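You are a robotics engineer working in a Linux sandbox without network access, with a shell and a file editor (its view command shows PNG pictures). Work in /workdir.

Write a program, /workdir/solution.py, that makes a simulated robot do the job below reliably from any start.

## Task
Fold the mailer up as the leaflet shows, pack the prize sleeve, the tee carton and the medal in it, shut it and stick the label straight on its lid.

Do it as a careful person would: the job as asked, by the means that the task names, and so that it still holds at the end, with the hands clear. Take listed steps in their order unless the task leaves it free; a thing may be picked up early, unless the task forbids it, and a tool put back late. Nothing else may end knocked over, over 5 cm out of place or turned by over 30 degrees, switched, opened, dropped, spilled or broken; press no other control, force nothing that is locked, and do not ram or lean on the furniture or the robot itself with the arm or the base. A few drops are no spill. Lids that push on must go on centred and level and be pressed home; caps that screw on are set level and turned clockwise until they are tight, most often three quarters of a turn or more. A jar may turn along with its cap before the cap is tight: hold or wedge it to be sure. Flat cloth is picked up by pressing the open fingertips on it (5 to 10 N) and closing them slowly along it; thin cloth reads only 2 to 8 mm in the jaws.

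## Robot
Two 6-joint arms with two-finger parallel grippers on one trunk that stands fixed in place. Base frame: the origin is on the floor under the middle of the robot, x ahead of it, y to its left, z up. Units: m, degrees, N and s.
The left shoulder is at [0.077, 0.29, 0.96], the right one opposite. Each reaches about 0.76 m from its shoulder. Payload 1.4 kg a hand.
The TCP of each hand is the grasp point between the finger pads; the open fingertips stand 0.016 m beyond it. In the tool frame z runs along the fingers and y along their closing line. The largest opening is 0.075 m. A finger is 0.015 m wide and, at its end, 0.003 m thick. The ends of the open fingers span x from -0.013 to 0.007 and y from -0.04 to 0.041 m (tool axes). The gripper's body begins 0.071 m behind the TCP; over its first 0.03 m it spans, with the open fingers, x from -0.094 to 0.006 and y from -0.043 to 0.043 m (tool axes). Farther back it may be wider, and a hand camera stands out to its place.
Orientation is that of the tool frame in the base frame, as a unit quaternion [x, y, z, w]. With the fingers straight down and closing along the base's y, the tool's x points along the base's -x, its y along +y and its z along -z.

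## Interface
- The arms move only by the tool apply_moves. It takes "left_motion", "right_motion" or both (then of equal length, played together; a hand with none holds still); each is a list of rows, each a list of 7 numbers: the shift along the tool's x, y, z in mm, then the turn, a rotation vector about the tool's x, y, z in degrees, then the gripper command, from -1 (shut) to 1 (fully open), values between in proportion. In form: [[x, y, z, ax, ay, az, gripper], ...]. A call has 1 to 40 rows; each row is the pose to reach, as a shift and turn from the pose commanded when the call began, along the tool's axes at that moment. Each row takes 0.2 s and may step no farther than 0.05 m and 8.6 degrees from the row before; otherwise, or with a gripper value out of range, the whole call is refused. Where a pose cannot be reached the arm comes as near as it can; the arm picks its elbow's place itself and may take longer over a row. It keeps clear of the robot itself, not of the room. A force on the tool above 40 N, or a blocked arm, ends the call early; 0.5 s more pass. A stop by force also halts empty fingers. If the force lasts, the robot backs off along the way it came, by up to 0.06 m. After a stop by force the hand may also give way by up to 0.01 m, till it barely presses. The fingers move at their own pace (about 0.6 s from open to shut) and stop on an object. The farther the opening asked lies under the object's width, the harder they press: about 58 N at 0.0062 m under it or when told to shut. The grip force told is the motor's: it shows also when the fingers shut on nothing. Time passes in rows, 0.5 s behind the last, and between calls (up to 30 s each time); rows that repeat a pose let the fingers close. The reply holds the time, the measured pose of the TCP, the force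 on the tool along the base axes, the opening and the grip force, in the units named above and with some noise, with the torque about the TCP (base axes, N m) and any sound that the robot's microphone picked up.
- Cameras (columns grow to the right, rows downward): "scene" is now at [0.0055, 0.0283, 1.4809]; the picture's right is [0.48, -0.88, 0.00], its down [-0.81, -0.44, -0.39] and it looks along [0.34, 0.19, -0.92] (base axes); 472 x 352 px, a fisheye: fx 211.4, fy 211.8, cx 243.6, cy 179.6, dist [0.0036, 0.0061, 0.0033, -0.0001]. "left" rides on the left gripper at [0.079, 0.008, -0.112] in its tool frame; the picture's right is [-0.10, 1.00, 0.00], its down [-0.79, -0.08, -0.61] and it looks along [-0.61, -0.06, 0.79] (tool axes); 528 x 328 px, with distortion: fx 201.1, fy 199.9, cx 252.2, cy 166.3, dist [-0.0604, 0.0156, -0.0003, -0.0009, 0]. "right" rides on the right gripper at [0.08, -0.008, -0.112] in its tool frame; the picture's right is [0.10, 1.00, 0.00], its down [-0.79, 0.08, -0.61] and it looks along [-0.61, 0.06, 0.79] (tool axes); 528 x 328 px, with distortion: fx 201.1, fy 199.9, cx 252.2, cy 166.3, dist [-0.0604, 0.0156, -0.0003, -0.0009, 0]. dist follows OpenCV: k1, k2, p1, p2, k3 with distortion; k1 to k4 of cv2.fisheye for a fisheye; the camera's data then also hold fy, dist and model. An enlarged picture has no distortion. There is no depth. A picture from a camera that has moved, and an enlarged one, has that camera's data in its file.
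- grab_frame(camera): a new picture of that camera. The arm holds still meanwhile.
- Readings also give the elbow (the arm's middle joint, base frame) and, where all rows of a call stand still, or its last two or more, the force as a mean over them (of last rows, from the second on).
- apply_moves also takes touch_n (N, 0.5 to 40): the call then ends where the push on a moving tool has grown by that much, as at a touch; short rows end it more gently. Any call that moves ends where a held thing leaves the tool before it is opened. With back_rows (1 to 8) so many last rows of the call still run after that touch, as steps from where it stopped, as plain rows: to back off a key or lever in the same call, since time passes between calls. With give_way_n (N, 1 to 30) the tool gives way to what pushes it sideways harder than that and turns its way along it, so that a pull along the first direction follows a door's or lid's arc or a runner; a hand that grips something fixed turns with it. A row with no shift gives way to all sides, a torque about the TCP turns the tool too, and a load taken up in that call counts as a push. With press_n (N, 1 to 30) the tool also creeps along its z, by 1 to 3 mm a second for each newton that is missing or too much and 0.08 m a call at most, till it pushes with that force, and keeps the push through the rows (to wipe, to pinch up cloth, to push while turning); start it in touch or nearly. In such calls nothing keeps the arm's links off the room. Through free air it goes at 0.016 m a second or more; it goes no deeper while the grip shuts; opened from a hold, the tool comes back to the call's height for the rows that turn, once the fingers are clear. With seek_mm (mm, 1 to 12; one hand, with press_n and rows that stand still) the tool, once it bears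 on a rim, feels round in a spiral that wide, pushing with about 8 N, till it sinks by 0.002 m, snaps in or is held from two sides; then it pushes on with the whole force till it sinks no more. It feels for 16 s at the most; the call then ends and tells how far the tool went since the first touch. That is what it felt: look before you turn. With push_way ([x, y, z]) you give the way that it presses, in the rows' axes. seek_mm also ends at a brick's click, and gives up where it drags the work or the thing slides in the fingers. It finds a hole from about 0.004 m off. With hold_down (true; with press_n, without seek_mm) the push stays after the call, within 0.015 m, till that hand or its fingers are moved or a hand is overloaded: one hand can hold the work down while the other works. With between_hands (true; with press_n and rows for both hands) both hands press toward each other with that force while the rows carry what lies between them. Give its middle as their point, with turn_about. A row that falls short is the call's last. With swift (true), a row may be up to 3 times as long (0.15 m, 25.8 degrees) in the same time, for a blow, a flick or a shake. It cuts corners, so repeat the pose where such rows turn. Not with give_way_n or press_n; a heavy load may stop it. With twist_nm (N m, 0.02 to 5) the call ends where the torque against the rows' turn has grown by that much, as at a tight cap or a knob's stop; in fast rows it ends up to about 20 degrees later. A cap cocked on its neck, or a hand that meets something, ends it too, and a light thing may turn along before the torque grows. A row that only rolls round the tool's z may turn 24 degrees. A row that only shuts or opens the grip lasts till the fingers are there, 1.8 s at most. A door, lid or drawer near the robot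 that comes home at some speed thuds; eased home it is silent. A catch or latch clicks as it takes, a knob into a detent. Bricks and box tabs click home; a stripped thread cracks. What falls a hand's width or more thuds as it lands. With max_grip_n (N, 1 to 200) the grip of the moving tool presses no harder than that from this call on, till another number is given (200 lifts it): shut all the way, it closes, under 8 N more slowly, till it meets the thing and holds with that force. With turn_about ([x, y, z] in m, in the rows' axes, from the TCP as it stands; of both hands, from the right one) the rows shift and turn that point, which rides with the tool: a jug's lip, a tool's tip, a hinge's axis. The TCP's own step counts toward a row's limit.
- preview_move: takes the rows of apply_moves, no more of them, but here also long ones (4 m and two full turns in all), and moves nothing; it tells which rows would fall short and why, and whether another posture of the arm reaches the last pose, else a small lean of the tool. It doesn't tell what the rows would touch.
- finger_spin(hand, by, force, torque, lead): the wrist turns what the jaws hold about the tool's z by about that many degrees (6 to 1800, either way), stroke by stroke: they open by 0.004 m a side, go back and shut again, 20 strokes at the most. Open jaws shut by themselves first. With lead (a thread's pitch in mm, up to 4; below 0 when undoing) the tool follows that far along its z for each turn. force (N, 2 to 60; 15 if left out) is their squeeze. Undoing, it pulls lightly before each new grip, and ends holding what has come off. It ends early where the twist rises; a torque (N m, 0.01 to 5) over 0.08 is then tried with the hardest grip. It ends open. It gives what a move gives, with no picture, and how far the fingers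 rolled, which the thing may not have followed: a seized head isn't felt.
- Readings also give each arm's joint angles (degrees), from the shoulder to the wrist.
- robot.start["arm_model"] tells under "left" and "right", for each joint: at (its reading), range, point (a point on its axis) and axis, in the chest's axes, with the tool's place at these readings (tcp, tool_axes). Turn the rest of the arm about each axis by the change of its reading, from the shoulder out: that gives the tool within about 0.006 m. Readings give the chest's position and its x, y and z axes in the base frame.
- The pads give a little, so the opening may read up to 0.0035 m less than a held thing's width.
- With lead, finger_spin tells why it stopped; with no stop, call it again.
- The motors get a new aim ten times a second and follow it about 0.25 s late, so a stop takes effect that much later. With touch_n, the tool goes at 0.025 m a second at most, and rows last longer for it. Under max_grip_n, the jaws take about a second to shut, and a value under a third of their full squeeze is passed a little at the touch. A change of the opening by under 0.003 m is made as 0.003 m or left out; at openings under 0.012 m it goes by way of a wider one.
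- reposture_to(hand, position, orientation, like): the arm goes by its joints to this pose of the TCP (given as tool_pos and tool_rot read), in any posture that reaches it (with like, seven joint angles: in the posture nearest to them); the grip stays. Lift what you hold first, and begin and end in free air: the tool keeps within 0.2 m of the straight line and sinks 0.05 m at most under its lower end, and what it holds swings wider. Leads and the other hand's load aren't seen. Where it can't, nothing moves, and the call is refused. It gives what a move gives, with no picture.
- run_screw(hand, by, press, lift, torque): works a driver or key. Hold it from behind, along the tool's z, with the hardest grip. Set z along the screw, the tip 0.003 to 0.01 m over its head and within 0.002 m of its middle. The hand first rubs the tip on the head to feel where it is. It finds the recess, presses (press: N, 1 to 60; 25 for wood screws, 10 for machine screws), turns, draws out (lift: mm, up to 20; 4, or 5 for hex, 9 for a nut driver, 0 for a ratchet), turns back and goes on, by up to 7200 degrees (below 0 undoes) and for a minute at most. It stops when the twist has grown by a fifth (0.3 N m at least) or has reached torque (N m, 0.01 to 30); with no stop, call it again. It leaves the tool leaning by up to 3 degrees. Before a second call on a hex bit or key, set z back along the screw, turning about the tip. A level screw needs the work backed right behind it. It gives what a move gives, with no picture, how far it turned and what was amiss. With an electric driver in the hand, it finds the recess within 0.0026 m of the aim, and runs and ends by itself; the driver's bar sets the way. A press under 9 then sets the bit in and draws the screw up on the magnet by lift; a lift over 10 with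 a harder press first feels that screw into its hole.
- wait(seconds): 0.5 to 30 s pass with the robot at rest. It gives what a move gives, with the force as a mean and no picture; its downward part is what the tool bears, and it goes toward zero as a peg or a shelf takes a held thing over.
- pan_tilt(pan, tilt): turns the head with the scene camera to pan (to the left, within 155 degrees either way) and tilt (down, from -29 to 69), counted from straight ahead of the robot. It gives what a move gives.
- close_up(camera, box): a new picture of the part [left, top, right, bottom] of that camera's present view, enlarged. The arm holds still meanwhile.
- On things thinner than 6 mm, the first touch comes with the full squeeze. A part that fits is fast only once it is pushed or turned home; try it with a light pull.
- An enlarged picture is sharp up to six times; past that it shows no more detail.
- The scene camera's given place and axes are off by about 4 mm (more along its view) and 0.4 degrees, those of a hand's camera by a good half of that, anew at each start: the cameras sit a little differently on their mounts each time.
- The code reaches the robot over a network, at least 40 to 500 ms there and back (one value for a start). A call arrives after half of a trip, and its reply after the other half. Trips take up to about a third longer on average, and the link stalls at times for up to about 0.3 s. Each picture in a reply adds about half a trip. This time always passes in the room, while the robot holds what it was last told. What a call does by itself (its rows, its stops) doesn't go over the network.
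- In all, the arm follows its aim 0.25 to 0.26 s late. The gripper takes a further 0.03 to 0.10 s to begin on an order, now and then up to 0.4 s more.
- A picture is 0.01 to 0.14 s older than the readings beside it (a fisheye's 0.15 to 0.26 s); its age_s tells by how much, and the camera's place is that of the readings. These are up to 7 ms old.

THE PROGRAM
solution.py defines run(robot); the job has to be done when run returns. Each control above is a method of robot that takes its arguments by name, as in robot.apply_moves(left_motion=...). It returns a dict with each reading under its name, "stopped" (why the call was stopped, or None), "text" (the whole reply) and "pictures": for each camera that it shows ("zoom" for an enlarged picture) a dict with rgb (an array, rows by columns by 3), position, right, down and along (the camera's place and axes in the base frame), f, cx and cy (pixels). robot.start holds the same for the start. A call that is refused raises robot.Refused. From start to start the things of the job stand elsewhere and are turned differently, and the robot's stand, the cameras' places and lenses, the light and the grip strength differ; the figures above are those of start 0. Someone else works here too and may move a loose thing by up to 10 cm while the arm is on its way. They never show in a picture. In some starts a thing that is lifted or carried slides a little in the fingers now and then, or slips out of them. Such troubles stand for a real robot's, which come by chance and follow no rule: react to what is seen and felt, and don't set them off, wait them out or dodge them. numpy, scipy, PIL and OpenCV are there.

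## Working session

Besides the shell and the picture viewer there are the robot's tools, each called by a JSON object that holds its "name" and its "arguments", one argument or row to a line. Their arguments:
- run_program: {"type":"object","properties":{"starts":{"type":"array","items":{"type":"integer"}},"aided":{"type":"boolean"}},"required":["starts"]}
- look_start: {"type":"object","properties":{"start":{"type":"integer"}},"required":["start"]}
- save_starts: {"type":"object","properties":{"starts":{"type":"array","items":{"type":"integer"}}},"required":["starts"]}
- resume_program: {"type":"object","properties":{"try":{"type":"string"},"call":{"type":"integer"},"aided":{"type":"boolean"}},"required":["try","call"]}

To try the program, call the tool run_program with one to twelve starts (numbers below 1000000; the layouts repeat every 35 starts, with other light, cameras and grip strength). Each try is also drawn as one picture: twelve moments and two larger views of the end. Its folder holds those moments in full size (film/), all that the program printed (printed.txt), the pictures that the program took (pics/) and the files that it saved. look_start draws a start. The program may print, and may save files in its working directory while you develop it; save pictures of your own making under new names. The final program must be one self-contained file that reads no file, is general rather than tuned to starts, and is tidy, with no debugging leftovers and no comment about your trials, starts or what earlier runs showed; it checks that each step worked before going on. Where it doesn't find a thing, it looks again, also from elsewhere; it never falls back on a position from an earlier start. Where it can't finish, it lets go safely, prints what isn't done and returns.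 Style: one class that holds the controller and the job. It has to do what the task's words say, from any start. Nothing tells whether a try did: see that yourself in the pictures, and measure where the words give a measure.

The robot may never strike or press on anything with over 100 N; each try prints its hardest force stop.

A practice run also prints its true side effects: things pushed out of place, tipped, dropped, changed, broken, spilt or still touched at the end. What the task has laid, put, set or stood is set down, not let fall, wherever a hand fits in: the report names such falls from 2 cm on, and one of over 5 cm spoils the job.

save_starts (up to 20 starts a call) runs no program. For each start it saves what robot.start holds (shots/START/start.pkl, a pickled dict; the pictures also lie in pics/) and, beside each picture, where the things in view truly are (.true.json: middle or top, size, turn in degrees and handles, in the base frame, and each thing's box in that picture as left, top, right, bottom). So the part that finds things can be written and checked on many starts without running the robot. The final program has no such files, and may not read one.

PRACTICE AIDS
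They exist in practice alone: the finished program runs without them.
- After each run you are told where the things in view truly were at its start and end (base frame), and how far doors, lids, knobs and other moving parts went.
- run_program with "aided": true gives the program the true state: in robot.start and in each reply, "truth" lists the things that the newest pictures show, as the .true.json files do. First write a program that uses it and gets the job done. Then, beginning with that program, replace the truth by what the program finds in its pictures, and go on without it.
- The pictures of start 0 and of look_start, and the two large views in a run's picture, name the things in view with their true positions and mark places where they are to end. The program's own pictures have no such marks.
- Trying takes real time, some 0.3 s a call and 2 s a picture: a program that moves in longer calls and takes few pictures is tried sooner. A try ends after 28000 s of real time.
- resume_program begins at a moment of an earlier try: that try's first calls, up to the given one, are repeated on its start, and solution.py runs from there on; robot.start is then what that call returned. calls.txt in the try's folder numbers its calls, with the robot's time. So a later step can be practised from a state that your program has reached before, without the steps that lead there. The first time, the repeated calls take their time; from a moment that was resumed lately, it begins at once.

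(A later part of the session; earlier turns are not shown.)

View /workdir/t.png

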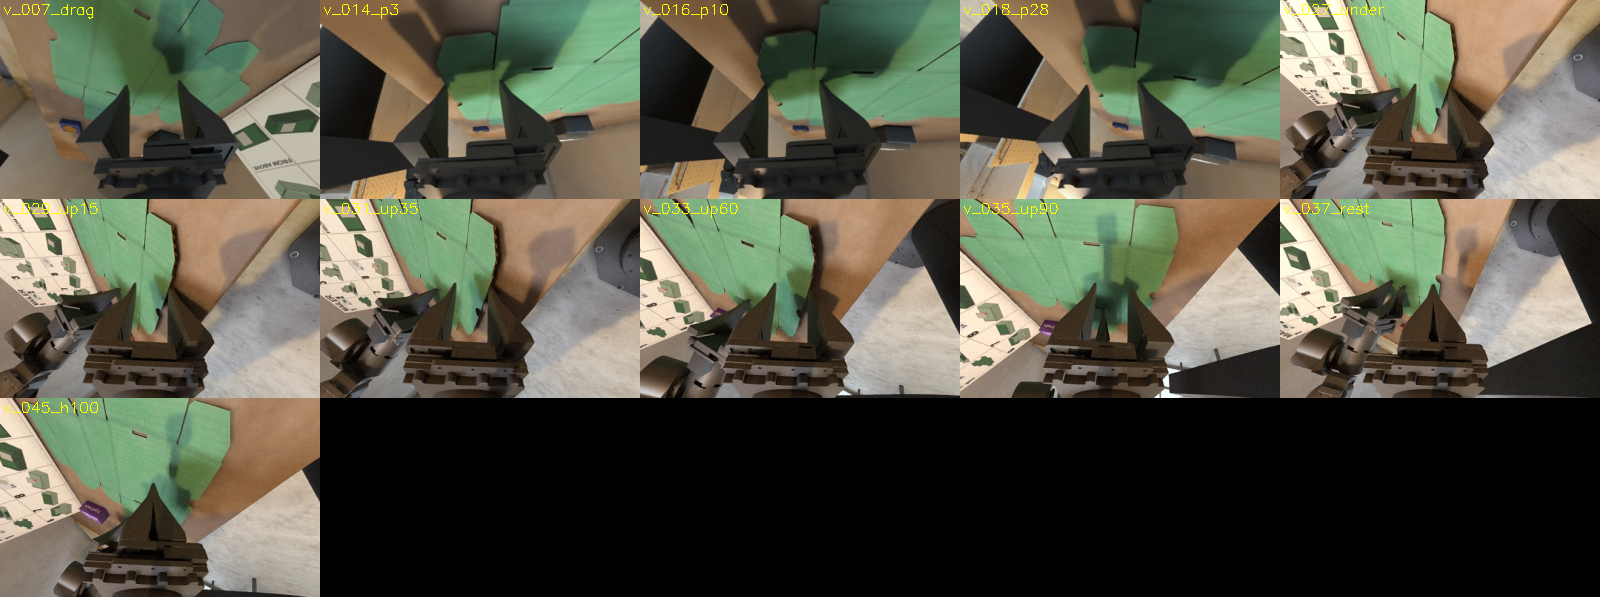

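```bash
cd /workdir; ls; ls dev; cat dev/lib0.py; cat dev/lib1.py
```

```text
dev
ov0.png
ov12.png
ov24.png
pics
runs
shots
solution.py
start0
survey.py
t.png
t2.png
bodyfit.py
cal12.py
cam.py
dry.py
e1.py
e10.py
e11.py
e12.py
e13.py
e14.py
e15.py
e16.py
e17.py
e18.py
e19.py
e2.py
e20.py
e21.py
e22.py
e23.py
e3.py
e4.py
e5.py
e6.py
e7.py
e8.py
e9.py
fitarm.py
fitarm2.py
fitarm3.py
fitarm4.py
kfit.py
kin.py
kin2.py
lagfit.py
lay.py
lay2.py
lg
lib0.py
lib1.py
lib2.py
mk
mkcal.py
mont.py
o1.py
pnp.py
pnp12.pkl
pnp14.pkl
pnp18.pkl
q1.py
t_kin.py
import numpy as np, pickle, cv2
from scipy.spatial.transform import Rotation as Rot

def rot(axis,deg):
    a=np.asarray({'x':(1,0,0),'y':(0,1,0),'z':(0,0,1)}.get(axis,axis) if isinstance(axis,str) else axis,float)
    return Rot.from_rotvec(a/np.linalg.norm(a)*np.radians(deg)).as_matrix()
DOWN=np.diag([-1.,1,-1])

class Bot:
    def __init__(s,robot):
        s.r=robot; s.last=robot.start; s.n=0
        s.cmd={h:s.read(h) for h in('left','right')}
        s.grip={h:float(np.clip(s.last[h+'_width']/0.075*2-1,-1,1)) for h in('left','right')}
        s.truth={}; s.note(robot.start)
    def note(s,r):
        for t in r.get('truth',[]) or []: s.truth[t['name']]=t
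    def read(s,h):
        return np.array(s.last[h+'_tool_pos'],float),Rot.from_quat(s.last[h+'_tool_rot']).as_matrix()
    def call(s,name,**k):
        r=getattr(s.r,name)(**k); s.n+=1
        if 'left_tool_pos' in r: s.last=r
        s.note(r)
        for line in r['text'].split('\n'):
            k=line.split(':')[0]
            if name in('apply_moves','wait') and not (k.startswith(('time_s','left_','right_','chest','head pan')) or 'joints allow' in k or k.startswith(('truth','stops so far'))): log('   !',line[:230])
        return r
    def move(s,paths,step=0.03,turn=7.0,hold=0,**k):
        """paths: hand -> list of (p,R,grip) waypoints, equal counts"""
        hands=list(paths); cur={h:(*s.cmd[h],s.grip[h]) for h in hands}; rows={h:[] for h in hands}
        for i in range(len(paths[hands[0]])):
            n=1; tg={}
            for h in hands:
                p,R,g=paths[h][i]; p0,R0,g0=cur[h]
                p=p0 if p is None else np.asarray(p,float); R=R0 if R is None else R; g=g0 if g is None else g
                tg[h]=(p,R,g)
                n=max(n,int(np.ceil(np.linalg.norm(p-p0)/step-1e-6)),int(np.ceil(np.degrees(Rot.from_matrix(R0.T@R).magnitude())/turn-1e-6)))
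            for h in hands:
                p,R,g=tg[h]; p0,R0,g0=cur[h]; rv=Rot.from_matrix(R0.T@R).as_rotvec()
                for j in range(1,n+1):
                    rows[h].append((p0+(p-p0)*j/n,R0@Rot.from_rotvec(rv*j/n).as_matrix(),g0+(g-g0)*j/n))
                cur[h]=tg[h]
        for h in hands: rows[h]+= [rows[h][-1]]*hold
        N=len(rows[hands[0]])
        for a in range(0,N,40):
            args={}
            for h in hands:
                p0,R0=s.cmd[h]
                args[h+'_motion']=[[*map(float,R0.T@(p-p0)*1000),*map(float,np.degrees(Rot.from_matrix(R0.T@R).as_rotvec())),float(g)] for p,R,g in rows[h][a:a+40]]
            r=s.call('apply_moves',**args,**k)
            for h in hands:
                p,R,g=rows[h][min(a+40,N)-1]; s.cmd[h]=(p,R); s.grip[h]=g
            if r['stopped'] or 'out of reach' in r['text'] or 'short by' in r['text']:
                pass
                for h in hands: s.cmd[h]=s.read(h)
                break
        return r
    def go(s,h,p=None,R=None,g=None,**k): return s.move({h:[(p,R,g)]},**k)
    def pix(s,cam,P):
        d=np.asarray(P)-cam['position']; v=np.array([d@cam['right'],d@cam['down'],d@cam['along']])
        if cam.get('model')=='fisheye':
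            r=np.hypot(v[0],v[1]); th=np.arctan2(r,v[2]); k=cam['dist']; t=th*(1+k[0]*th**2+k[1]*th**4+k[2]*th**6+k[3]*th**8)
            return np.array([cam['cx']+cam['f']*t*v[0]/r,cam['cy']+cam['fy']*t*v[1]/r])
        x,y=v[0]/v[2],v[1]/v[2]
        if 'dist' in cam:
            k=cam['dist']; r2=x*x+y*y; f=1+k[0]*r2+k[1]*r2*r2; x,y=x*f,y*f
        return np.array([cam['cx']+cam['f']*x,cam['cy']+cam.get('fy',cam['f'])*y])
    def frame(s,c):
        r=s.call('grab_frame',camera=c); return r['pictures'][c]
    def zoom(s,c,cam,P,half):
        u=s.pix(cam,P)
        H,W=cam['rgb'].shape[:2]
        u=np.clip(u,half,[W-half,H-half])
        r=s.call('close_up',camera=c,box=[int(u[0]-half),int(u[1]-half),int(u[0]+half),int(u[1]+half)])
        return r['pictures']['zoom']
np.set_printoptions(precision=1,suppress=True,linewidth=200)
LOG=open('log.txt','w')
def log(*a): print(*a,file=LOG,flush=True)
SHORT={'front wall':'F','back wall':'B','lid':'L','tuck flap':'T'}
for sd in('left','right'):
    for k,v in {'outer wall':'o','wall top':'t','inner wall':'i','front ear':'fe','back ear':'be','lid wing':'w'}.items(): SHORT[sd+' '+k]=sd[0].upper()+v
class Dev(Bot):
    def __init__(s,robot):
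        super().__init__(robot); s.cam=None
        s.O=np.array([.384,.056,.74]); s.M=rot('z',-91); s.box()
    def box(s):
        m=s.truth.get('mailer')
        if m: s.O=np.array([*m['centre'][:2],.74]); s.M=rot('z',m['yaw'])
    def err(s,h,q): return basis(h,q,['off','sag','base'])[0]@np.array(WCAL[h])
    def toread(s,h,p,R):
        p2,R2=p,R
        for _ in range(2):
            q=ik(h,p2,R2)
            if q is None: raise Exception(f'no ik {h} {p}')
            e=s.err(h,q); p2=p-e[:3]; R2=Rot.from_rotvec(-e[3:]).as_matrix()@R
        if margin(h,p2,R2)<1: log('LIMIT',h,ik(h,p2,R2))
        return p2,R2
    def true(s,h):
        p,R=s.read(h); e=s.err(h,joints(s.last,h)); return p+e[:3],Rot.from_rotvec(e[3:]).as_matrix()@R
    def W(s,v): return s.O+s.M@np.array(v,float)/1000
    def mv(s,paths,**k):
        """waypoints (point in mailer mm, R in mailer frame, opening mm, tool point mm)"""
        P={}
        for h,l in paths.items():
            P[h]=[]
            for v,R,w,tp in l:
                R=s.M@R; p=s.W(v)-R@np.array(tp)/1000
                P[h].append((*s.toread(h,p,R),None if w is None else w/37.5-1))
        r=s.move(P,**k)
        return r
    def tip(s,h,tp):
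        p,R=s.true(h); return s.M.T@(p+R@np.array(tp)/1000-s.O)*1000
    def rep(s,tag,h,tp):
        r=s.last; log(f'[{s.n}] {tag}',h,'tip',s.tip(h,tp),'F',s.M.T@np.array(r.get(h+'_mean force',r[h+'_ft_force'])),'w',round(r[h+'_width']*1000,1),'lag',s.M.T@(s.read(h)[0]-s.cmd[h][0])*1000)
    def see(s,tag,v=(0,0,0),half=40,cam='scene'):
        if cam=='scene':
            if s.cam is None: s.cam=s.frame('scene')
            c=s.zoom('scene',s.cam,s.W(v),half)
        else: c=s.frame(cam)
        T={t['name']:t for t in s.last.get('truth',[])}
        cv2.imwrite(f'v_{s.n:03d}_{tag}.png',c['rgb'][:,:,::-1])
        m=T.get('mailer'); 
        log(f'[{s.n}] see {tag}',None if m is None else (s.M.T@(np.array(m['centre'])-s.O)*1000,m['yaw'],m['tilt']),' '.join(f"{SHORT[n[7:]]}={t['now']:.0f}" for n,t in T.items() if n[7:] in SHORT))
def tool(z,x):
    z=np.array(z,float); z/=np.linalg.norm(z); x=np.array(x,float); x-=z*(x@z); x/=np.linalg.norm(x); return np.c_[x,np.cross(z,x),z]
def sd(a): return np.sin(np.radians(a))
def cd(a): return np.cos(np.radians(a))
TIP=(0,0,16)
def holddown(b,h,v,R,f=20):
    b.mv({h:[((v[0],v[1],120),R,0,TIP),((v[0],v[1],12),R,0,TIP)]},hold=2)
    b.mv({h:[((v[0],v[1],0),R,0,TIP)]},hold=1,step=0.005)
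    r=b.call('apply_moves',**{h+'_motion':[[0,0,0,0,0,0,-1]]*8},press_n=f,push_way=list(map(float,b.cmd[h][1].T@[0,0,-1])),hold_down=True); b.rep('press',h,TIP)
UP=np.array([0,0,1.])
def pinch(b,h,E,out,cam,steps,name,xz=0,f=16,cl=12,dz=-36,want=0.5,lev=-2.3):
    E=np.array([*E,0.]); out=np.array([*out,0.]); cam=np.array([*cam,0.])
    Rf=lambda a: tool(out*sd(a)-UP*cd(a),cam)@rot('y',xz)
    sg=1 if Rf(0)[:,1]@out>0 else -1
    A=lambda w:(0,-sg*w/2,16); B=lambda w:(0,sg*w/2,16)
    b.mv({h:[(E+UP*70,Rf(lev),75,B(75)),(E+UP*15,Rf(lev),75,B(75))]},hold=1)
    a0=E-out*75
    b.mv({h:[(a0+UP*dz,Rf(lev),75,A(75))]},hold=2,step=0.012,turn=1,max_grip_n=200)
    for it in range(5):
        r=b.last; F=(b.M.T@np.array(r[h+'_ft_force']))[2]; t=b.M.T@np.array(r[h+'_wrist_torque']); share=0.5-np.cross(out,UP)@t/(0.075*F)
        if abs(share-want)<0.2: break
        lev+=np.clip((want-share)*1.7,-1.5,1.5)
        b.mv({h:[(a0+UP*dz,Rf(lev),75,A(75))]},hold=2,turn=1)
    w=75-cl; a0=a0+out*(75-w)/2; z0=b.tip(h,A(75))[2]
    b.mv({h:[(a0+UP*dz,Rf(lev),w,A(w))]},hold=1,step=0.002)
    line=f'xz {xz} f {f} cl {cl} lev {lev:.1f} F {F:.0f} share {share:.2f} zA {z0:.1f}|'
    b.grip[h]=-1; b.call('apply_moves',**{h+'_motion':[[0,0,0,0,0,0,-1]]},max_grip_n=f)
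    d0=b.tip(h,B(w))[2]-b.tip(h,A(w))[2]
    for a in steps:
        if a: b.mv({h:[(a0+UP*dz,Rf(lev+a),0,A(w))]},turn=2)
        c=b.frame(h); T={t['name']:t for t in b.last['truth']}; wn=b.last[h+'_width']*1000; cv2.imwrite(f'v_{b.n:03d}_p{a}.png',c['rgb'][:,:,::-1])
        line+=f" a{a} {b.tip(h,B(wn))[2]-b.tip(h,A(wn))[2]-d0:.1f}/{[T.get('mailer '+n,{}).get('now') for n in name]} w{wn:.1f} g{b.last[h+'_finger_force']:.0f} F{b.last[h+'_ft_force'][2]:.0f};"
        if wn<40: break
    log(line)
    b.mv({h:[(a0+UP*dz,Rf(lev+a),75,A(75))]},hold=1)
    b.mv({h:[(a0+UP*30-out*25,Rf(a),75,A(75)),(a0+UP*110-out*40,Rf(a/2),75,A(75))]},hold=1); b.see('off',cam=h); b.box()
```

```bash
cd /workdir; cat dev/lib2.py; cat dev/e23.py; cat dev/mk; cat dev/lg; cat dev/kin2.py; cat dev/cal12.py
```

```text
SGN={'right':1,'left':-1}; OTHER={'right':'left','left':'right'}; KP=np.array([80,80,80,10,10,10.])
def ori(az=0,fwd=0,side=0,yaw=0):
    """own-side orientation: camera azimuth, tip pointing away by fwd, pointing across by side"""
    return rot('z',yaw)@rot('x',fwd)@rot('y',side)@tool((0,0,-1),(cd(az),sd(az),0))
def FP(w): return (0,w/2,16)
def FM(w): return (0,-w/2,16)
def dn(f): return (0,0,-f)
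class D2(Dev):
    dz={'left':0,'right':0}
    def err(s,h,q):
        e=super().err(h,q); e[2]+=s.dz[h]/1000; return e
    def box(s):
        m=s.truth.get('mailer')
        if m: s.O=np.array([*m['centre'][:2],.74]); s.M=rot('z',m['yaw'])
    def aim(s,h,v,R,w,tp,F=None):
        g=SGN[h]; S=np.array([g,1,1.]); T=np.array([1,g,1.]); R=s.M@(S[:,None]*R*T[None]); tp=R@(np.array(tp)*T)/1000
        p,R=s.toread(h,s.W(np.array(v)*S)-tp,R)
        if F is not None:
            q=ik(h,p,R); _,_,Ps,As=fk(h,q,True); p,R=fk(h,q+np.degrees(np.cross(As,p+tp-Ps)@(s.M@(np.array(F)*S))/KP))
        return p,R,None if w is None else w/37.5-1
    def m(s,h,*l,**k): return s.m2({h:l},**k)
    def m2(s,paths,**k):
        k.setdefault('turn',8.4); return s.move({h:[s.aim(h,*x) for x in l] for h,l in paths.items()},**k)
    def servo(s,h,v,R,w,tp,n=4,tol=1.5,gain=1.0,cap=45,**k):
        """push on until the readings show the tool point at v"""
        p,Rt,g=s.aim(h,v,R,w,tp); qt=ik(h,p,Rt)
        for i in range(n):
            if np.linalg.norm(s.at(h,tp)-v)<tol: break
            pn,Rn=fk(h,ik(h,*s.cmd[h])+gain*(qt-ik(h,*s.read(h))))
            if np.linalg.norm(pn-p)>cap/1000: break
            s.go(h,pn,Rn,step=0.012,**k)
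    def load(s,h,tp=TIP):
        q=ik(h,*s.read(h)); p,R,Ps,As=fk(h,q,True); J=np.cross(As,p+R@(np.array(tp)*[1,SGN[h],1])/1000-Ps); t=KP*np.radians(ik(h,*s.cmd[h])-q); W=1/np.array([4,8,8,1,1,1.])
        return s.M.T@np.linalg.lstsq(J*W[:,None],t*W,rcond=None)[0]*[SGN[h],1,1]
    def at(s,h,tp=TIP): return s.tip(h,np.array(tp)*[1,SGN[h],1])*[SGN[h],1,1]
    def F(s,h): return s.M.T@np.array(s.last[h+'_ft_force'])*[SGN[h],1,1]
    def Tq(s,h): return s.M.T@np.array(s.last[h+'_wrist_torque'])*[1,SGN[h],SGN[h]]
    def w(s,h): return s.last[h+'_width']*1000
    def say(s,tag,h,tp=TIP): log(f'[{s.n}] {tag} {h[0]} at',s.at(h,tp),'F',s.F(h),'load',s.load(h,tp),'w',round(s.w(h),1))
    def ang(s,names,cam='scene',tag=None,v=(0,0,20),half=30):
        if cam=='scene':
            if s.cam is None: s.cam=s.frame('scene')
            c=s.zoom('scene',s.cam,s.W(v),half)
        else: c=s.frame(cam)
        if tag: cv2.imwrite(f'v_{s.n:03d}_{tag}.png',c['rgb'][:,:,::-1])
        T={SHORT.get(t['name'][7:]):t.get('now') for t in s.last.get('truth',[])}
        return ' '.join(f'{n}={T.get(n)}' for n in names.split() if n in T)
    def look(s,tag=None,cam='scene',v=(0,0,20),half=45):
        a=s.ang(' '.join(SHORT.values()),cam,tag,v,half); m=s.truth.get('mailer'); log(f'[{s.n}] look {tag}',a,'| box',s.M.T@(np.array(m['centre'])-s.O)*1000,m['yaw'],m['tilt'])
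    def park(s,*hs):
        P={}
        for h in hs:
            p,R=s.cmd[h]; g=SGN[h]
            P[h]=[(np.r_[p[:2],max(p[2],0.87)],R,None),(np.array([0.28,-0.34*g,0.97]),rot('z',g*35)@DOWN,None)]
        s.move(P,step=0.045,turn=8.4)
    def drag(s,h,v,X,Y,yaw,R=None):
        R=ori(-30,5,10) if R is None else R; v=np.array([*v,2.7])
        s.m(h,(v+UP*60,R,60,TIP),(v+UP*8,R,60,TIP),step=0.04); v[2]=0; s.m(h,(v,R,60,TIP),(v,R,60,TIP,dn(3)),(v,R,60,TIP,dn(9)),step=0.008)
        O0,y0=s.O.copy(),np.degrees(np.arctan2(s.M[1,0],s.M[0,0])); P=[]
        for u in np.linspace(0,1,6)[1:]:
            s.O=O0+(np.array([X,Y,.74])-O0)*u; s.M=rot('z',y0+(yaw-y0)*u); d=s.M.T@(np.array([X,Y,.74])-O0); d*=3.5/(np.linalg.norm(d)+1e-4)
            P.append(s.aim(h,v,R,60,TIP,(d[0]*SGN[h],d[1],-9)))
        s.move({h:P},step=0.012,hold=1); s.m(h,(v+UP*10,R,60,TIP),(v+UP*70,R,60,TIP))
    def hold(s,h,xy,R,f=15,w=0,z=2.7):
        s.m(h,((*xy,70),R,w,TIP),((*xy,z+8),R,w,TIP),step=0.045); s.m(h,((*xy,z-3),R,w,TIP),((*xy,z-3),R,w,TIP,dn(3)),step=0.006); s.m(h,((*xy,z-3),R,w,TIP,dn(f)),step=0.02)
def pinch(b,h,E,out,lean,tops,F=18,sq=11,cl=10,tag=None,names='F B L Lbe Rbe Lw Rw Ri Li Rt Lt Ro Lo Rfe Lfe'):
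    """E: landing point of the outer finger, out: direction from the inner to the outer finger"""
    out=np.array([*out,0.]); ax=np.cross(out,UP); cam=np.array([1.,0,0]) if abs(out[1])>.5 else np.array([0,-1.,0])
    R0=tool(-UP,cam)@rot('y',-lean); R=lambda a:rot(ax,a)@R0; A,B=(FM,FP) if R0[:,1]@out>0 else (FP,FM); lev=-2.0; E=np.array([*E,0.])
    b.m(h,(E+UP*50,R(lev),75,B(75)),(E+UP*10,R(lev),75,B(75)),step=0.045,max_grip_n=200)
    mid=E-out*37.5-UP; b.m(h,(mid,R(lev),75,TIP),(mid,R(lev),75,TIP,dn(3)),step=0.005)
    b.m(h,(mid,R(lev),75,TIP,dn(F)),step=0.015,hold=1)
    w=75-cl; b.m(h,(mid,R(lev),w,TIP,dn(F)),hold=1)
    b.grip[h]=-1; b.call('apply_moves',**{h+'_motion':[[0,0,0,0,0,0,-1]]},max_grip_n=sq)
    w=b.w(h); a0=b.at(h,A(w)); a0[2]=0; w0=w
    for a in tops:
        b.m(h,(a0,R(lev+a),0,A(w),dn(F)),turn=2 if a<15 else 4); w=b.w(h)
        if tag: log(f'[{b.n}]  a',a,b.ang(names,h,f'{tag}{a}'),f'w {w:.1f}',b.at(h,A(w)),b.at(h,B(w)))
        if w<w0-8-a*.3: log('slipped'); break
    return a0,lambda a:R(lev+a),A
def unpinch(b,h,a0,R,A,a):
    b.m(h,(a0,R(a),75,A(75),dn(12)),hold=1); b.m(h,(a0,R(a),75,A(75)),(a0+UP*60,R(a/2),75,A(75)),max_grip_n=200)
def lift(b,h,dz=70):
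    p=b.at(h); R=b.M.T@b.true(h)[1]; g=SGN[h]; R=np.array([g,1,1.])[:,None]*R*np.array([1,g,1.])[None]
    b.m(h,(p,R,None,TIP),(p+UP*dz,R,None,TIP),step=0.03)
def run(robot):
    b=D2(robot); L,Rr='left','right'; b.dz={'left':0,'right':-3}
    b.call('pan_tilt',pan=0,tilt=60); b.park(L,Rr)
    b.drag(L,(30,30),0.455,0.04,-90); b.look('drag',L); b.box()
    a0,Rp,A=pinch(b,L,(55,-112),(0,-1),30,(3,10,28),tag='p')
    unpinch(b,L,a0,Rp,A,28); b.look(None,L); b.box()
    H=ori(0,0,35); b.hold(L,(55,5),H,18,w=34); b.say('hold',L)
    R=lambda f:ori(0,f,15); B=FP(40)
    b.m(Rr,((50,-125,60),R(48),40,B),((50,-120,12),R(48),40,B)); b.m(Rr,((50,-116,0),R(48),40,B),((50,-98,0),R(48),40,B),step=0.007); b.say('under',Rr,B)
    log(b.ang('F',Rr,'under'))
    arc=lambda a,r:(50,-49-r*cd(a),1.4+r*sd(a))
    for a,r,f in ((15,48,48),(35,46,45),(60,44,30),(90,42,10)):
        b.m(Rr,(arc(a,r),R(f),40,B),step=0.012); b.say('up',Rr,B); log(b.ang('F',Rr,f'up{a}'))
    b.m(Rr,(arc(55,46),R(35),40,B),(arc(35,75),R(25),40,B),((50,-110,80),R(25),0,TIP)); log('rest',b.ang('F',Rr,'rest'))
    lift(b,L); b.look(None,L); b.box()
    b.hold(L,(165,0),ori(0,0,30),18,w=60); b.say('hold',L)
    def stick(a,r=42,t=4): return (40,-49-r*cd(a)-t*sd(a),1.4+r*sd(a)-t*cd(a))
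    a0=40
    for top,T in((100,0),(100,20),(125,0),(145,0),(145,20),(160,0),(175,0)):
        As=np.arange(a0-25,top+1,5.)
        b.m(Rr,(stick(As[0],70),R(25),0,TIP),*[(stick(a),R(25),0,TIP) for a in As[::2]],(stick(top),R(25),0,TIP),hold=1)
        b.say('lag',Rr); b.servo(Rr,stick(top),R(25),0,TIP,cap=70); b.say('top',Rr)
        if T: b.call('wait',seconds=T)
        f=b.F(Rr); held=b.ang('F',Rr,f'h{top}')
        b.m(Rr,*[(stick(a,46),R(25),0,TIP) for a in np.linspace(top,a0-25,6)],(stick(a0-25,70),R(25),0,TIP),hold=1)
        rest=b.ang('F',Rr); log(f'[{b.n}]',top,T,'held',held,'rest',rest,f)
        if rest: a0=min(float(rest[2:]),80)
        if a0<15: return
    b.call('wait',seconds=30); log(b.ang('F',Rr,'end'))
#!/bin/bash
cd /workdir; cat dev/lib0.py dev/kin2.py dev/cal12.py dev/lib1.py dev/lib2.py $(for f in "$@"; do echo dev/$f.py; done) > solution.py
#!/bin/bash
# usage: lg cols width [glob]  : log and montage of the newest run
d=$(ls -d /workdir/runs/* | tail -1); cd $d; sed 's/ [A-Za-z]*=-\?[01]\.[0-9]\b//g; s/array//' log.txt
[ -n "$1" ] && python3 /workdir/dev/mont.py /workdir/t.png $1 $2 ${3:-v_*.png}
QMIN=np.array([-148,-88,2,-88,2,-118.]); QMAX=np.array([173,118,175,88,178,118.])
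def chain(h):
    s=1 if h=='left' else -1
    P=np.array([[.06,.3*s,.96],[.08,.3*s,.96],[.08,.3*s,1.224],[.325,.3*s,1.284],[.399,.3*s,1.284],[.399,.3*s,1.284]])
    A=np.array([[0,0,-s],[0,1,0],[0,1,0],[0,1,0],[0,0,s],[-s,0,0.]])
    return P,A,np.array([.5653,.3*s,1.24]),np.array([[0,0,1.],[0,1,0],[-1,0,0]])
Q0=np.array([0,0,90,0,90,0.])
def fk(h,q,full=False):
    P,A,t,T=chain(h); R=np.eye(3); o=np.zeros(3); Ps=[];As=[]
    for i in range(6):
        Ps.append(R@P[i]+o); As.append(R@A[i])
        Ri=Rot.from_rotvec(A[i]*np.radians(q[i]-Q0[i])).as_matrix()
        o=o+R@(P[i]-Ri@P[i]); R=R@Ri
    if full: return R@t+o,R@T,np.array(Ps),np.array(As)
    return R@t+o,R@T
def ik(h,p,R):
    s=1 if h=='left' else -1
    W=np.asarray(p)-0.044*R[:,0]-0.1663*R[:,2]-[.06,.3*s,.96]
    a=np.arctan2(W[1],W[0]); Rz=rot('z',np.degrees(a)); L=Rz.T@R; z=L[:,2]
    yaw=np.arcsin(np.clip(z[1],-1,1)); pitch=np.arctan2(-z[2],z[0])
    u=np.hypot(W[0],W[1])-0.02-0.074*np.cos(pitch); v=W[2]+0.074*np.sin(pitch)
    l1,l2=0.264,np.hypot(.245,.06); d=np.hypot(u,v); c=(d*d-l1*l1-l2*l2)/(2*l1*l2)
    if abs(c)>1: return None
    e=np.arccos(c); q2=np.arctan2(u,v)-np.arctan2(l2*np.sin(e),l1+l2*np.cos(e)); q4=e+np.arctan2(.06,.245)
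    q5=pitch-q2-(q4-np.pi/2)
    M=(rot('y',np.degrees(pitch))@rot('z',np.degrees(yaw))).T@L
    roll=np.arctan2(M[2,1],M[1,1])
    q=np.degrees([-s*a,q2,q4,q5,np.pi/2+s*yaw,-s*roll]); q[3]=(q[3]+180)%360-180
    return q
def margin(h,p,R):
    q=ik(h,p,R)
    if q is None: return -99
    m=np.minimum(q-QMIN,QMAX-q); m[2]=min(m[2],(q[2]-20))
    return m.min()
def joints(r,h):
    q=r[h+'_joint angles']; return np.array([q[0],q[1],*q[3:]])
def gtorque(h,q):
    p,R,Ps,As=fk(h,q,True)
    com=[None,(Ps[1]+Ps[2])/2,(Ps[2]+Ps[3])/2,(Ps[3]+Ps[4])/2,Ps[4]+R[:,2]*0.01,Ps[4]+R[:,2]*0.07]; m=[0,1.2,0.9,0.45,0.4,0.7]
    t=np.zeros(6)
    for i in range(6):
        for j in range(max(i,1),6): t[i]+=As[i]@np.cross(com[j]-Ps[i],[0,0,-9.81*m[j]])
    return t
def basis(h,q,names):
    p,R,Ps,As=fk(h,q,True); J=np.vstack([np.cross(As,p-Ps).T,As.T]); cols=[];pri=[]
    if 'off' in names:
        cols+=list(J.T); pri+=[np.radians(2)]*6
    if 'sag' in names:
        t=gtorque(h,q)
        for i,sg in zip((1,2,3,4),(.001,.002,.02,.02)): cols.append(J[:,i]*t[i]); pri.append(sg)
    if 'play' in names:
        t=gtorque(h,q)
        for i in (3,4): cols.append(J[:,i]*np.tanh(t[i]/0.05)); pri.append(0.005)
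    if 'base' in names:
        for a in np.eye(3): cols.append(np.r_[a,0,0,0]); pri.append(.003)
        for a in np.eye(3)[:2]: cols.append(np.r_[np.cross(a,p-Ps[1]),a]); pri.append(.005)
    if 'len' in names:
        for i in (1,2): d=Ps[i+1]-Ps[i]; cols.append(np.r_[d/np.linalg.norm(d),0,0,0]); pri.append(.002)
    if 'gain' in names:
        for i in range(6): cols.append(J[:,i]*np.radians(q[i]-[30,40,80,50,80,0][i])); pri.append(.01)
    if 'cam' in names:
        cp=p+R@[.08,0,-.112]
        for a in R.T: cols.append(np.r_[a,0,0,0]); pri.append(.003)
        for a in R.T: cols.append(np.r_[np.cross(a,p-cp),a]); pri.append(.005)
    return np.array(cols).T,np.array(pri)
WCAL={'left': [0.01134133806787936, 0.01076245052563916, -0.007935061008142813, -0.021468285724781266, 0.012410802683368872, 0.01908278670516701, -5.351554908353691e-05, 0.0024117804218543202, 0.0004128598138133607, 0.010737683652652577, -0.0017182363103674279, 0.0032809403456624305, -0.0020916734212379317, -0.006200102409983441, -0.0065969335388803545], 'right': [-0.02225533236565147, -0.01318823912588013, -0.002605963891810048, 0.002102257757205479, -0.04693547569382868, -0.020698257731085447, 0.0013330909927283894, 0.002397015615513514, 0.011599141194399247, 0.020345425849677523, -0.002979156575106571, 0.0013310076505784981, -0.0037887923631813574, -0.0014137366113667962, -0.020006121204754767]}
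```

View /workdir/start0/pics/000_scene.png

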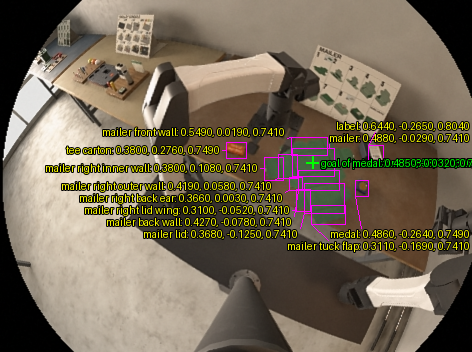

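```bash
cd /workdir; cat dev/dry.py; sed -n 1,60p dev/pnp.py; cat dev/cam.py | head -50; ls runs | tail -5; cat runs/035*/printed.txt | head -20; cat runs/035*/log.txt
```

```text
# dry run of solution.py against a stub robot: reports joint margins and refusals
import os,sys,pickle,numpy as np
from scipy.spatial.transform import Rotation as Rot
src=open('/workdir/solution.py').read(); st=pickle.load(open(f'/workdir/shots/{sys.argv[1] if len(sys.argv)>1 else 12}/start.pkl','rb'))
os.chdir('/tmp'); G={}; exec(src,G)
class R:
    class Refused(Exception): pass
    def __init__(s): s.start=st; s.s=dict(st); s.s['truth']=[dict(name='mailer',centre=[*map(float,sys.argv[2:4]),.741],yaw=float(sys.argv[4]),tilt=0)] if len(sys.argv)>2 else []; s.start=s.s; s.s['text']=''; s.s['stopped']=None; s.n=0; s.t=0
    def apply_moves(s,**k):
        s.n+=1; s.s=dict(s.s); worst=[]
        for h in('left','right'):
            rows=k.get(h+'_motion')
            if not rows: continue
            p=np.array(s.s[h+'_tool_pos']); R0=Rot.from_quat(s.s[h+'_tool_rot']); m=99; bd=9
            for r in rows:
                p1=p+R0.apply(r[:3])/1000; R1=R0*Rot.from_rotvec(np.radians(r[3:6])); mm=G['margin'](h,p1,R1.as_matrix()); q=G['ik'](h,p1,R1.as_matrix())
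                if q is not None: mm=min(mm,162-q[2])
                if q is not None:
                    _,_,Ps,_=G['fk'](h,q,True); u=np.linspace(0,1,6)[:,None]; S=np.vstack([Ps[2]+(Ps[3]-Ps[2])*u,Ps[3]+(Ps[4]-Ps[3])*u,Ps[4]+R1.as_matrix()[:,2]*0.09*u])
                    bd=min(bd,np.linalg.norm(np.maximum(np.stack([S[:,0],abs(S[:,1])-.08,S[:,2]-.82],-1),0),axis=-1).min())
                if mm<m: m,qq=mm,q
            if bd<0.21: print('call',s.n,h,'body',round(bd,3))
            if m<6: print('call',s.n,h,'margin',round(m,1),qq)
            s.s[h+'_tool_pos']=list(p1); s.s[h+'_tool_rot']=list(R1.as_quat()); s.s[h+'_width']=(r[6]+1)*0.0375
            if q is not None: s.s[h+'_joint angles']=[q[0],q[1],0,*q[2:]]
            s.s[h+'_ft_force']=[0,0,17.]; s.s[h+'_wrist_torque']=[0,0,0.]; n=len(rows)
        s.t+=n*0.2+0.7
        return s.s
    def other(s,**k):
        s.n+=1; s.t+=0.4; r=dict(s.s); r['pictures']={**st['pictures'],'zoom':st['pictures']['scene']}; return r
    def __getattr__(s,n): return s.other
r=R(); G['run'](r); print('calls',r.n,'time',round(r.t))
import sys; sys.path.insert(0,'dev')
from cam import *
exec(open('dev/lib0.py').read()); exec(open('dev/kin2.py').read())
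from scipy.optimize import least_squares
HALF=[(10.5,-106),(80,-106),(80,-104),(99.5,-102.5),(124,-88),(124,-55.5),None,(126,-50.3),(140.3,-50.3),(140.3,-46.3),(201,-43.3),(201,-10),None,(201,10),(201,43.3),(140.3,46.3),(140.3,50.3),(126,50.3),None,(124,55.5),(124,88),(99.5,102.5),(88,103.4),None,(90,115),(103,126),(119,148),(119,177),(72,194),(72,200.6),(66.5,200.6),(66.5,228),(64.5,238),(59.5,245),(52,250),(43,251.5),(0,251.5)]
def outline(st=5.):
    P=[];N=[]
    for a,b in zip(HALF,HALF[1:]):
        if a is None or b is None: continue
        a,b=np.array(a),np.array(b); L=np.linalg.norm(b-a)
        if L<8: continue
        t=(b-a)/L; n=max(1,int(round((L-4)/st)))
        for u in (np.arange(n)+.5)/n*(L-4)+2:
            for s in (1,-1): P.append((a+t*u)*[s,1]); N.append(np.array([t[1],-t[0]])*[s,1])
    return np.c_[np.array(P)/1000,np.zeros(len(P))],np.c_[N,np.zeros(len(P))]
OP,ON=outline()
def green(rgb):
    f=cv2.GaussianBlur(rgb.astype(np.float32),(0,0),0.6); return (f[...,1]-f[...,0])/(f[...,1]+f[...,0]+8)
def samp(im,u): return cv2.remap(im,u[...,0].astype(np.float32),u[...,1].astype(np.float32),cv2.INTER_LINEAR,borderValue=np.nan)
def moved(c,x):
    c=dict(c); R=Rot.from_rotvec(x[:3]).as_matrix()
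    for k in('right','down','along'): c[k]=R@c[k]
    c['position']=c['position']+x[3:6]; return c
def edges(c,G,P,N,rng):
    u=proj(c,P); n=proj(c,P+N*1e-3)-u; T=np.cross([0,0,1],N); t=proj(c,P+T*1e-3)-u; t/=np.linalg.norm(t,axis=1,keepdims=True)
    n-=t*(n*t).sum(1,keepdims=True); n/=np.linalg.norm(n,axis=1,keepdims=True)
    o=np.arange(-rng-4,rng+4.01,0.5); S=samp(G,u[:,None]+n[:,None]*o[None,:,None])
    ins=(S[:,:-16]+S[:,2:-14]+S[:,4:-12])/3; out=(S[:,12:-4]+S[:,14:-2]+S[:,16:])/3
    d=S[:,6:-10]-S[:,10:-6]; d=np.where((ins>0.04)&(out<-0.045),d,0); d=np.nan_to_num(d)
    oo=o[8:-8]; k=np.argmax(d*np.exp(-0.5*(oo/(rng))**2),1); i=np.arange(len(P)); ok=(d[i,k]>0.05)&((P-c['position'])@c['along']>0.02)
    w=np.where(np.abs(oo[None]-oo[k][:,None])<=1.6,np.maximum(d-0.4*d[i,k][:,None],0),0); off=(w*oo).sum(1)/(w.sum(1)+1e-9)
    return ok,u+n*off[:,None],n
def pnp(c,P,N):
    G=green(c['rgb']); x=np.zeros(6)
    best=-1
    for a in np.arange(-8,8.1,1):
      for b in np.arange(-8,8.1,1):
        for r in (-5,-2.5,0,2.5,5):
            y=np.r_[np.radians(a*c['right']+b*c['down']+r*c['along']),0,0,0]; cc=moved(c,y)
            ii=samp(G,proj(cc,P-N*0.006)[None])[0]; oo=samp(G,proj(cc,P+N*0.006)[None])[0]
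            sc=((ii>0.04)&(oo<-0.045)).sum()
            if sc>best: best,x=sc,y
    for rng in (10,6,4,3,2,2):
        ok,q,n=edges(moved(c,x),G,P,N,rng)
        f=lambda y:np.r_[((proj(moved(c,y),P[ok])-q[ok])*n[ok]).sum(1),y[3:]/0.03]
        r=least_squares(f,x,loss='cauchy',f_scale=max(0.4,rng/5)); x=r.x
    res=r.fun[:-3]
    return x,ok,q,n,res
if __name__=='__main__':
  np.set_printoptions(precision=2,suppress=True,linewidth=200)
  for s in (12,14,18):
    log,T=pickle.load(open(f'runs/007_start{s}/calib.pkl','rb')); m=T['mailer']; R=rot('z',m['yaw']); O=np.array([*m['centre'][:2],0.7427])
    P=OP@R.T+O; N=ON@R.T; out=[]; ims=[]
    for h,c,r,cmd in log:
        x,ok,q,n,res=pnp(c,P,N); out.append((h,c,r,cmd,x,ok,q,n))
        if h!='scene':
            p=np.array(r[h+'_tool_pos']); Rr=Rot.from_quat(r[h+'_tool_rot']).as_matrix(); dR=Rot.from_rotvec(x[:3]).as_matrix()
            pt=c['position']+x[3:]+dR@(p-c['position'])
            if s==12: print(h,ok.sum(),f'{np.median(abs(res)):.2f}','rot(tool)',np.degrees(Rr.T@x[:3]),'tcp err',(pt-p)*1000,'lag',(p-cmd[0])*1000)
        else: print(h,ok.sum(),np.median(abs(res)),np.degrees(x[:3]),x[3:]*1000)
import numpy as np, json, cv2
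def load(f):
    c=json.load(open(f[:-4]+'.json')); c={k:(np.array(v) if isinstance(v,list) else v) for k,v in c.items()}
    c['rgb']=cv2.imread(f)[:,:,::-1].copy(); return c
def proj(c,P):
    d=np.asarray(P)-c['position']; x,y,z=d@c['right'],d@c['down'],d@c['along']
    if c.get('model')=='fisheye':
        r=np.hypot(x,y)+1e-12; th=np.arctan2(r,z); k=c['dist']; t=th*(1+k[0]*th**2+k[1]*th**4+k[2]*th**6+k[3]*th**8); x,y=t*x/r,t*y/r
    else:
        x,y=x/z,y/z
        if 'dist' in c:
            k=c['dist']; r2=x*x+y*y; f=1+k[0]*r2+k[1]*r2*r2
            x,y=x*f+2*k[2]*x*y+k[3]*(r2+2*x*x),y*f+k[2]*(r2+2*y*y)+2*k[3]*x*y
    return np.stack([c['cx']+c['f']*x,c['cy']+c.get('fy',c['f'])*y],-1)
def ortho(c,O,ex,ey,xr,yr,res):
    xs=np.arange(xr[0],xr[1],res); ys=np.arange(yr[1],yr[0],-res)
    X,Y=np.meshgrid(xs,ys); P=O+X[...,None]*ex/1000+Y[...,None]*ey/1000
    u=proj(c,P).astype(np.float32)
    return cv2.remap(c['rgb'],u[...,0],u[...,1],cv2.INTER_CUBIC)
def grid(im,xr,yr,res,st=10):
    im=im.copy(); ov=im.copy()
    for x in range(int(np.ceil(xr[0]/st))*st,int(xr[1]),st):
        u=int(round((x-xr[0])/res)); cv2.line(ov,(u,0),(u,im.shape[0]),(255,255,255) if x%50 else (255,0,0),1)
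    for y in range(int(np.ceil(yr[0]/st))*st,int(yr[1]),st):
        v=int(round((yr[1]-y)/res)); cv2.line(ov,(0,v),(im.shape[1],v),(255,255,255) if y%50 else (255,0,0),1)
    im=cv2.addWeighted(im,0.75,ov,0.25,0)
    for x in range(int(np.ceil(xr[0]/st))*st,int(xr[1]),st*2): cv2.putText(im,str(x),(int((x-xr[0])/res)-8,12),0,0.38,(255,255,0),1)
    for y in range(int(np.ceil(yr[0]/st))*st,int(yr[1]),st*2): cv2.putText(im,str(y),(0,int((yr[1]-y)/res)+4),0,0.38,(255,255,0),1)
    return im
031_start12
032_start12
033_start12
034_start12
035_start12
[7] look drag F=0.0 B=-0.0 L=0.0 Lo=0.0 Lt=0.0 Li=-0.0 Lfe=0.0 Lbe=0.1 Lw=0.0 Rbe=0.0 | box [ -5. -15.   2.] -93.0 0
[13]  a 3 F=2.6 B=0.0 Lbe=0.1 Rbe=0.0 Li=-0.0 Rt=0.0 Lt=-0.0 Ro=0.0 Lo=0.0 Rfe=0.0 Lfe=0.0 w 62.5 [ 58.4 -46.2  -0.9] [  58.3 -108.7    0. ]
[15]  a 10 F=9.9 B=0.0 Lbe=0.1 Li=-0.0 Rt=0.0 Lt=-0.0 Ro=0.0 Lo=0.0 Rfe=0.0 Lfe=0.0 w 62.4 [ 58.3 -45.5  -0.6] [  58.3 -107.4    7.3]
   ! stopped in row 3 (left hand): the force on the tool passed its limit at 40 N (the readings are from after the stop); the commanded pose is now the measured one
[17]  a 28 F=3.4 B=0.0 Lbe=0.0 Li=-0.0 Rt=-0.0 Lt=-0.0 Ro=0.1 Lo=0.3 Rfe=0.0 Lfe=0.0 w 58.0 [ 54.8 -44.4   2.7] [  55.1 -100.    18.9]
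[21] look None F=3.4 B=-0.0 Lo=0.3 Lt=-0.0 Li=-0.0 Lfe=0.0 Lbe=0.0 Ro=0.1 Rt=-0.0 Rfe=0.0 | box [1.  0.1 2. ] -93.0 0
[24] hold l at [59.2  4.3 -0.7] F [-0.7 -0.2 18. ] load [ -0.6  -0.1 -17.6] w 33.9
[26] under r at [  50.1 -110.4    1. ] F [  3.1 -16.2  16.3] load [-2.1  9.  -7.8] w 40.0
F=3.4
[28] up r at [  53.2 -102.4    3.7] F [-0.1 -1.6 -1.7] load [0.6 0.1 1.8] w 40.0
F=6.5
[30] up r at [  54.1 -100.5   11.4] F [-0.1 -1.8 -2.9] load [0.9 1.  2.9] w 40.2
F=13.8
[32] up r at [ 59.4 -93.5  19.8] F [ 0.1 -1.9 -3.1] load [0.7 1.6 5. ] w 40.4
F=20.7
[34] up r at [ 50.8 -46.8  44.6] F [ 3.  -2.4 -0.2] load [-0.  -0.3 -0.1] w 40.0
F=5.0
rest F=5.0
[39] look None F=5.0 B=0.0 Lo=0.9 Lt=-0.0 Li=-0.0 Lfe=0.0 Lbe=0.9 Lw=0.8 Ro=0.1 Rfe=-0.0 | box [-0.5  9.   2. ] -88.0 0
[42] hold l at [169.3  -1.5  -1.1] F [-1.   0.8 17.1] load [ -0.6  -0.1 -17.5] w 59.8
[43] lag r at [ 41.5 -46.1  43.1] F [ 0.7 -2.1 -1.8] load [ 0.1 -0.3  0.2] w 0.0
[44] top r at [ 40.9 -44.8  43.1] F [ 1.4 -1.9 -0.4] load [ 0.  -0.6  0.8] w 0.0
[47] 100 0 held F=5.0 rest F=5.0 [ 1.4 -1.9 -0.4]
```

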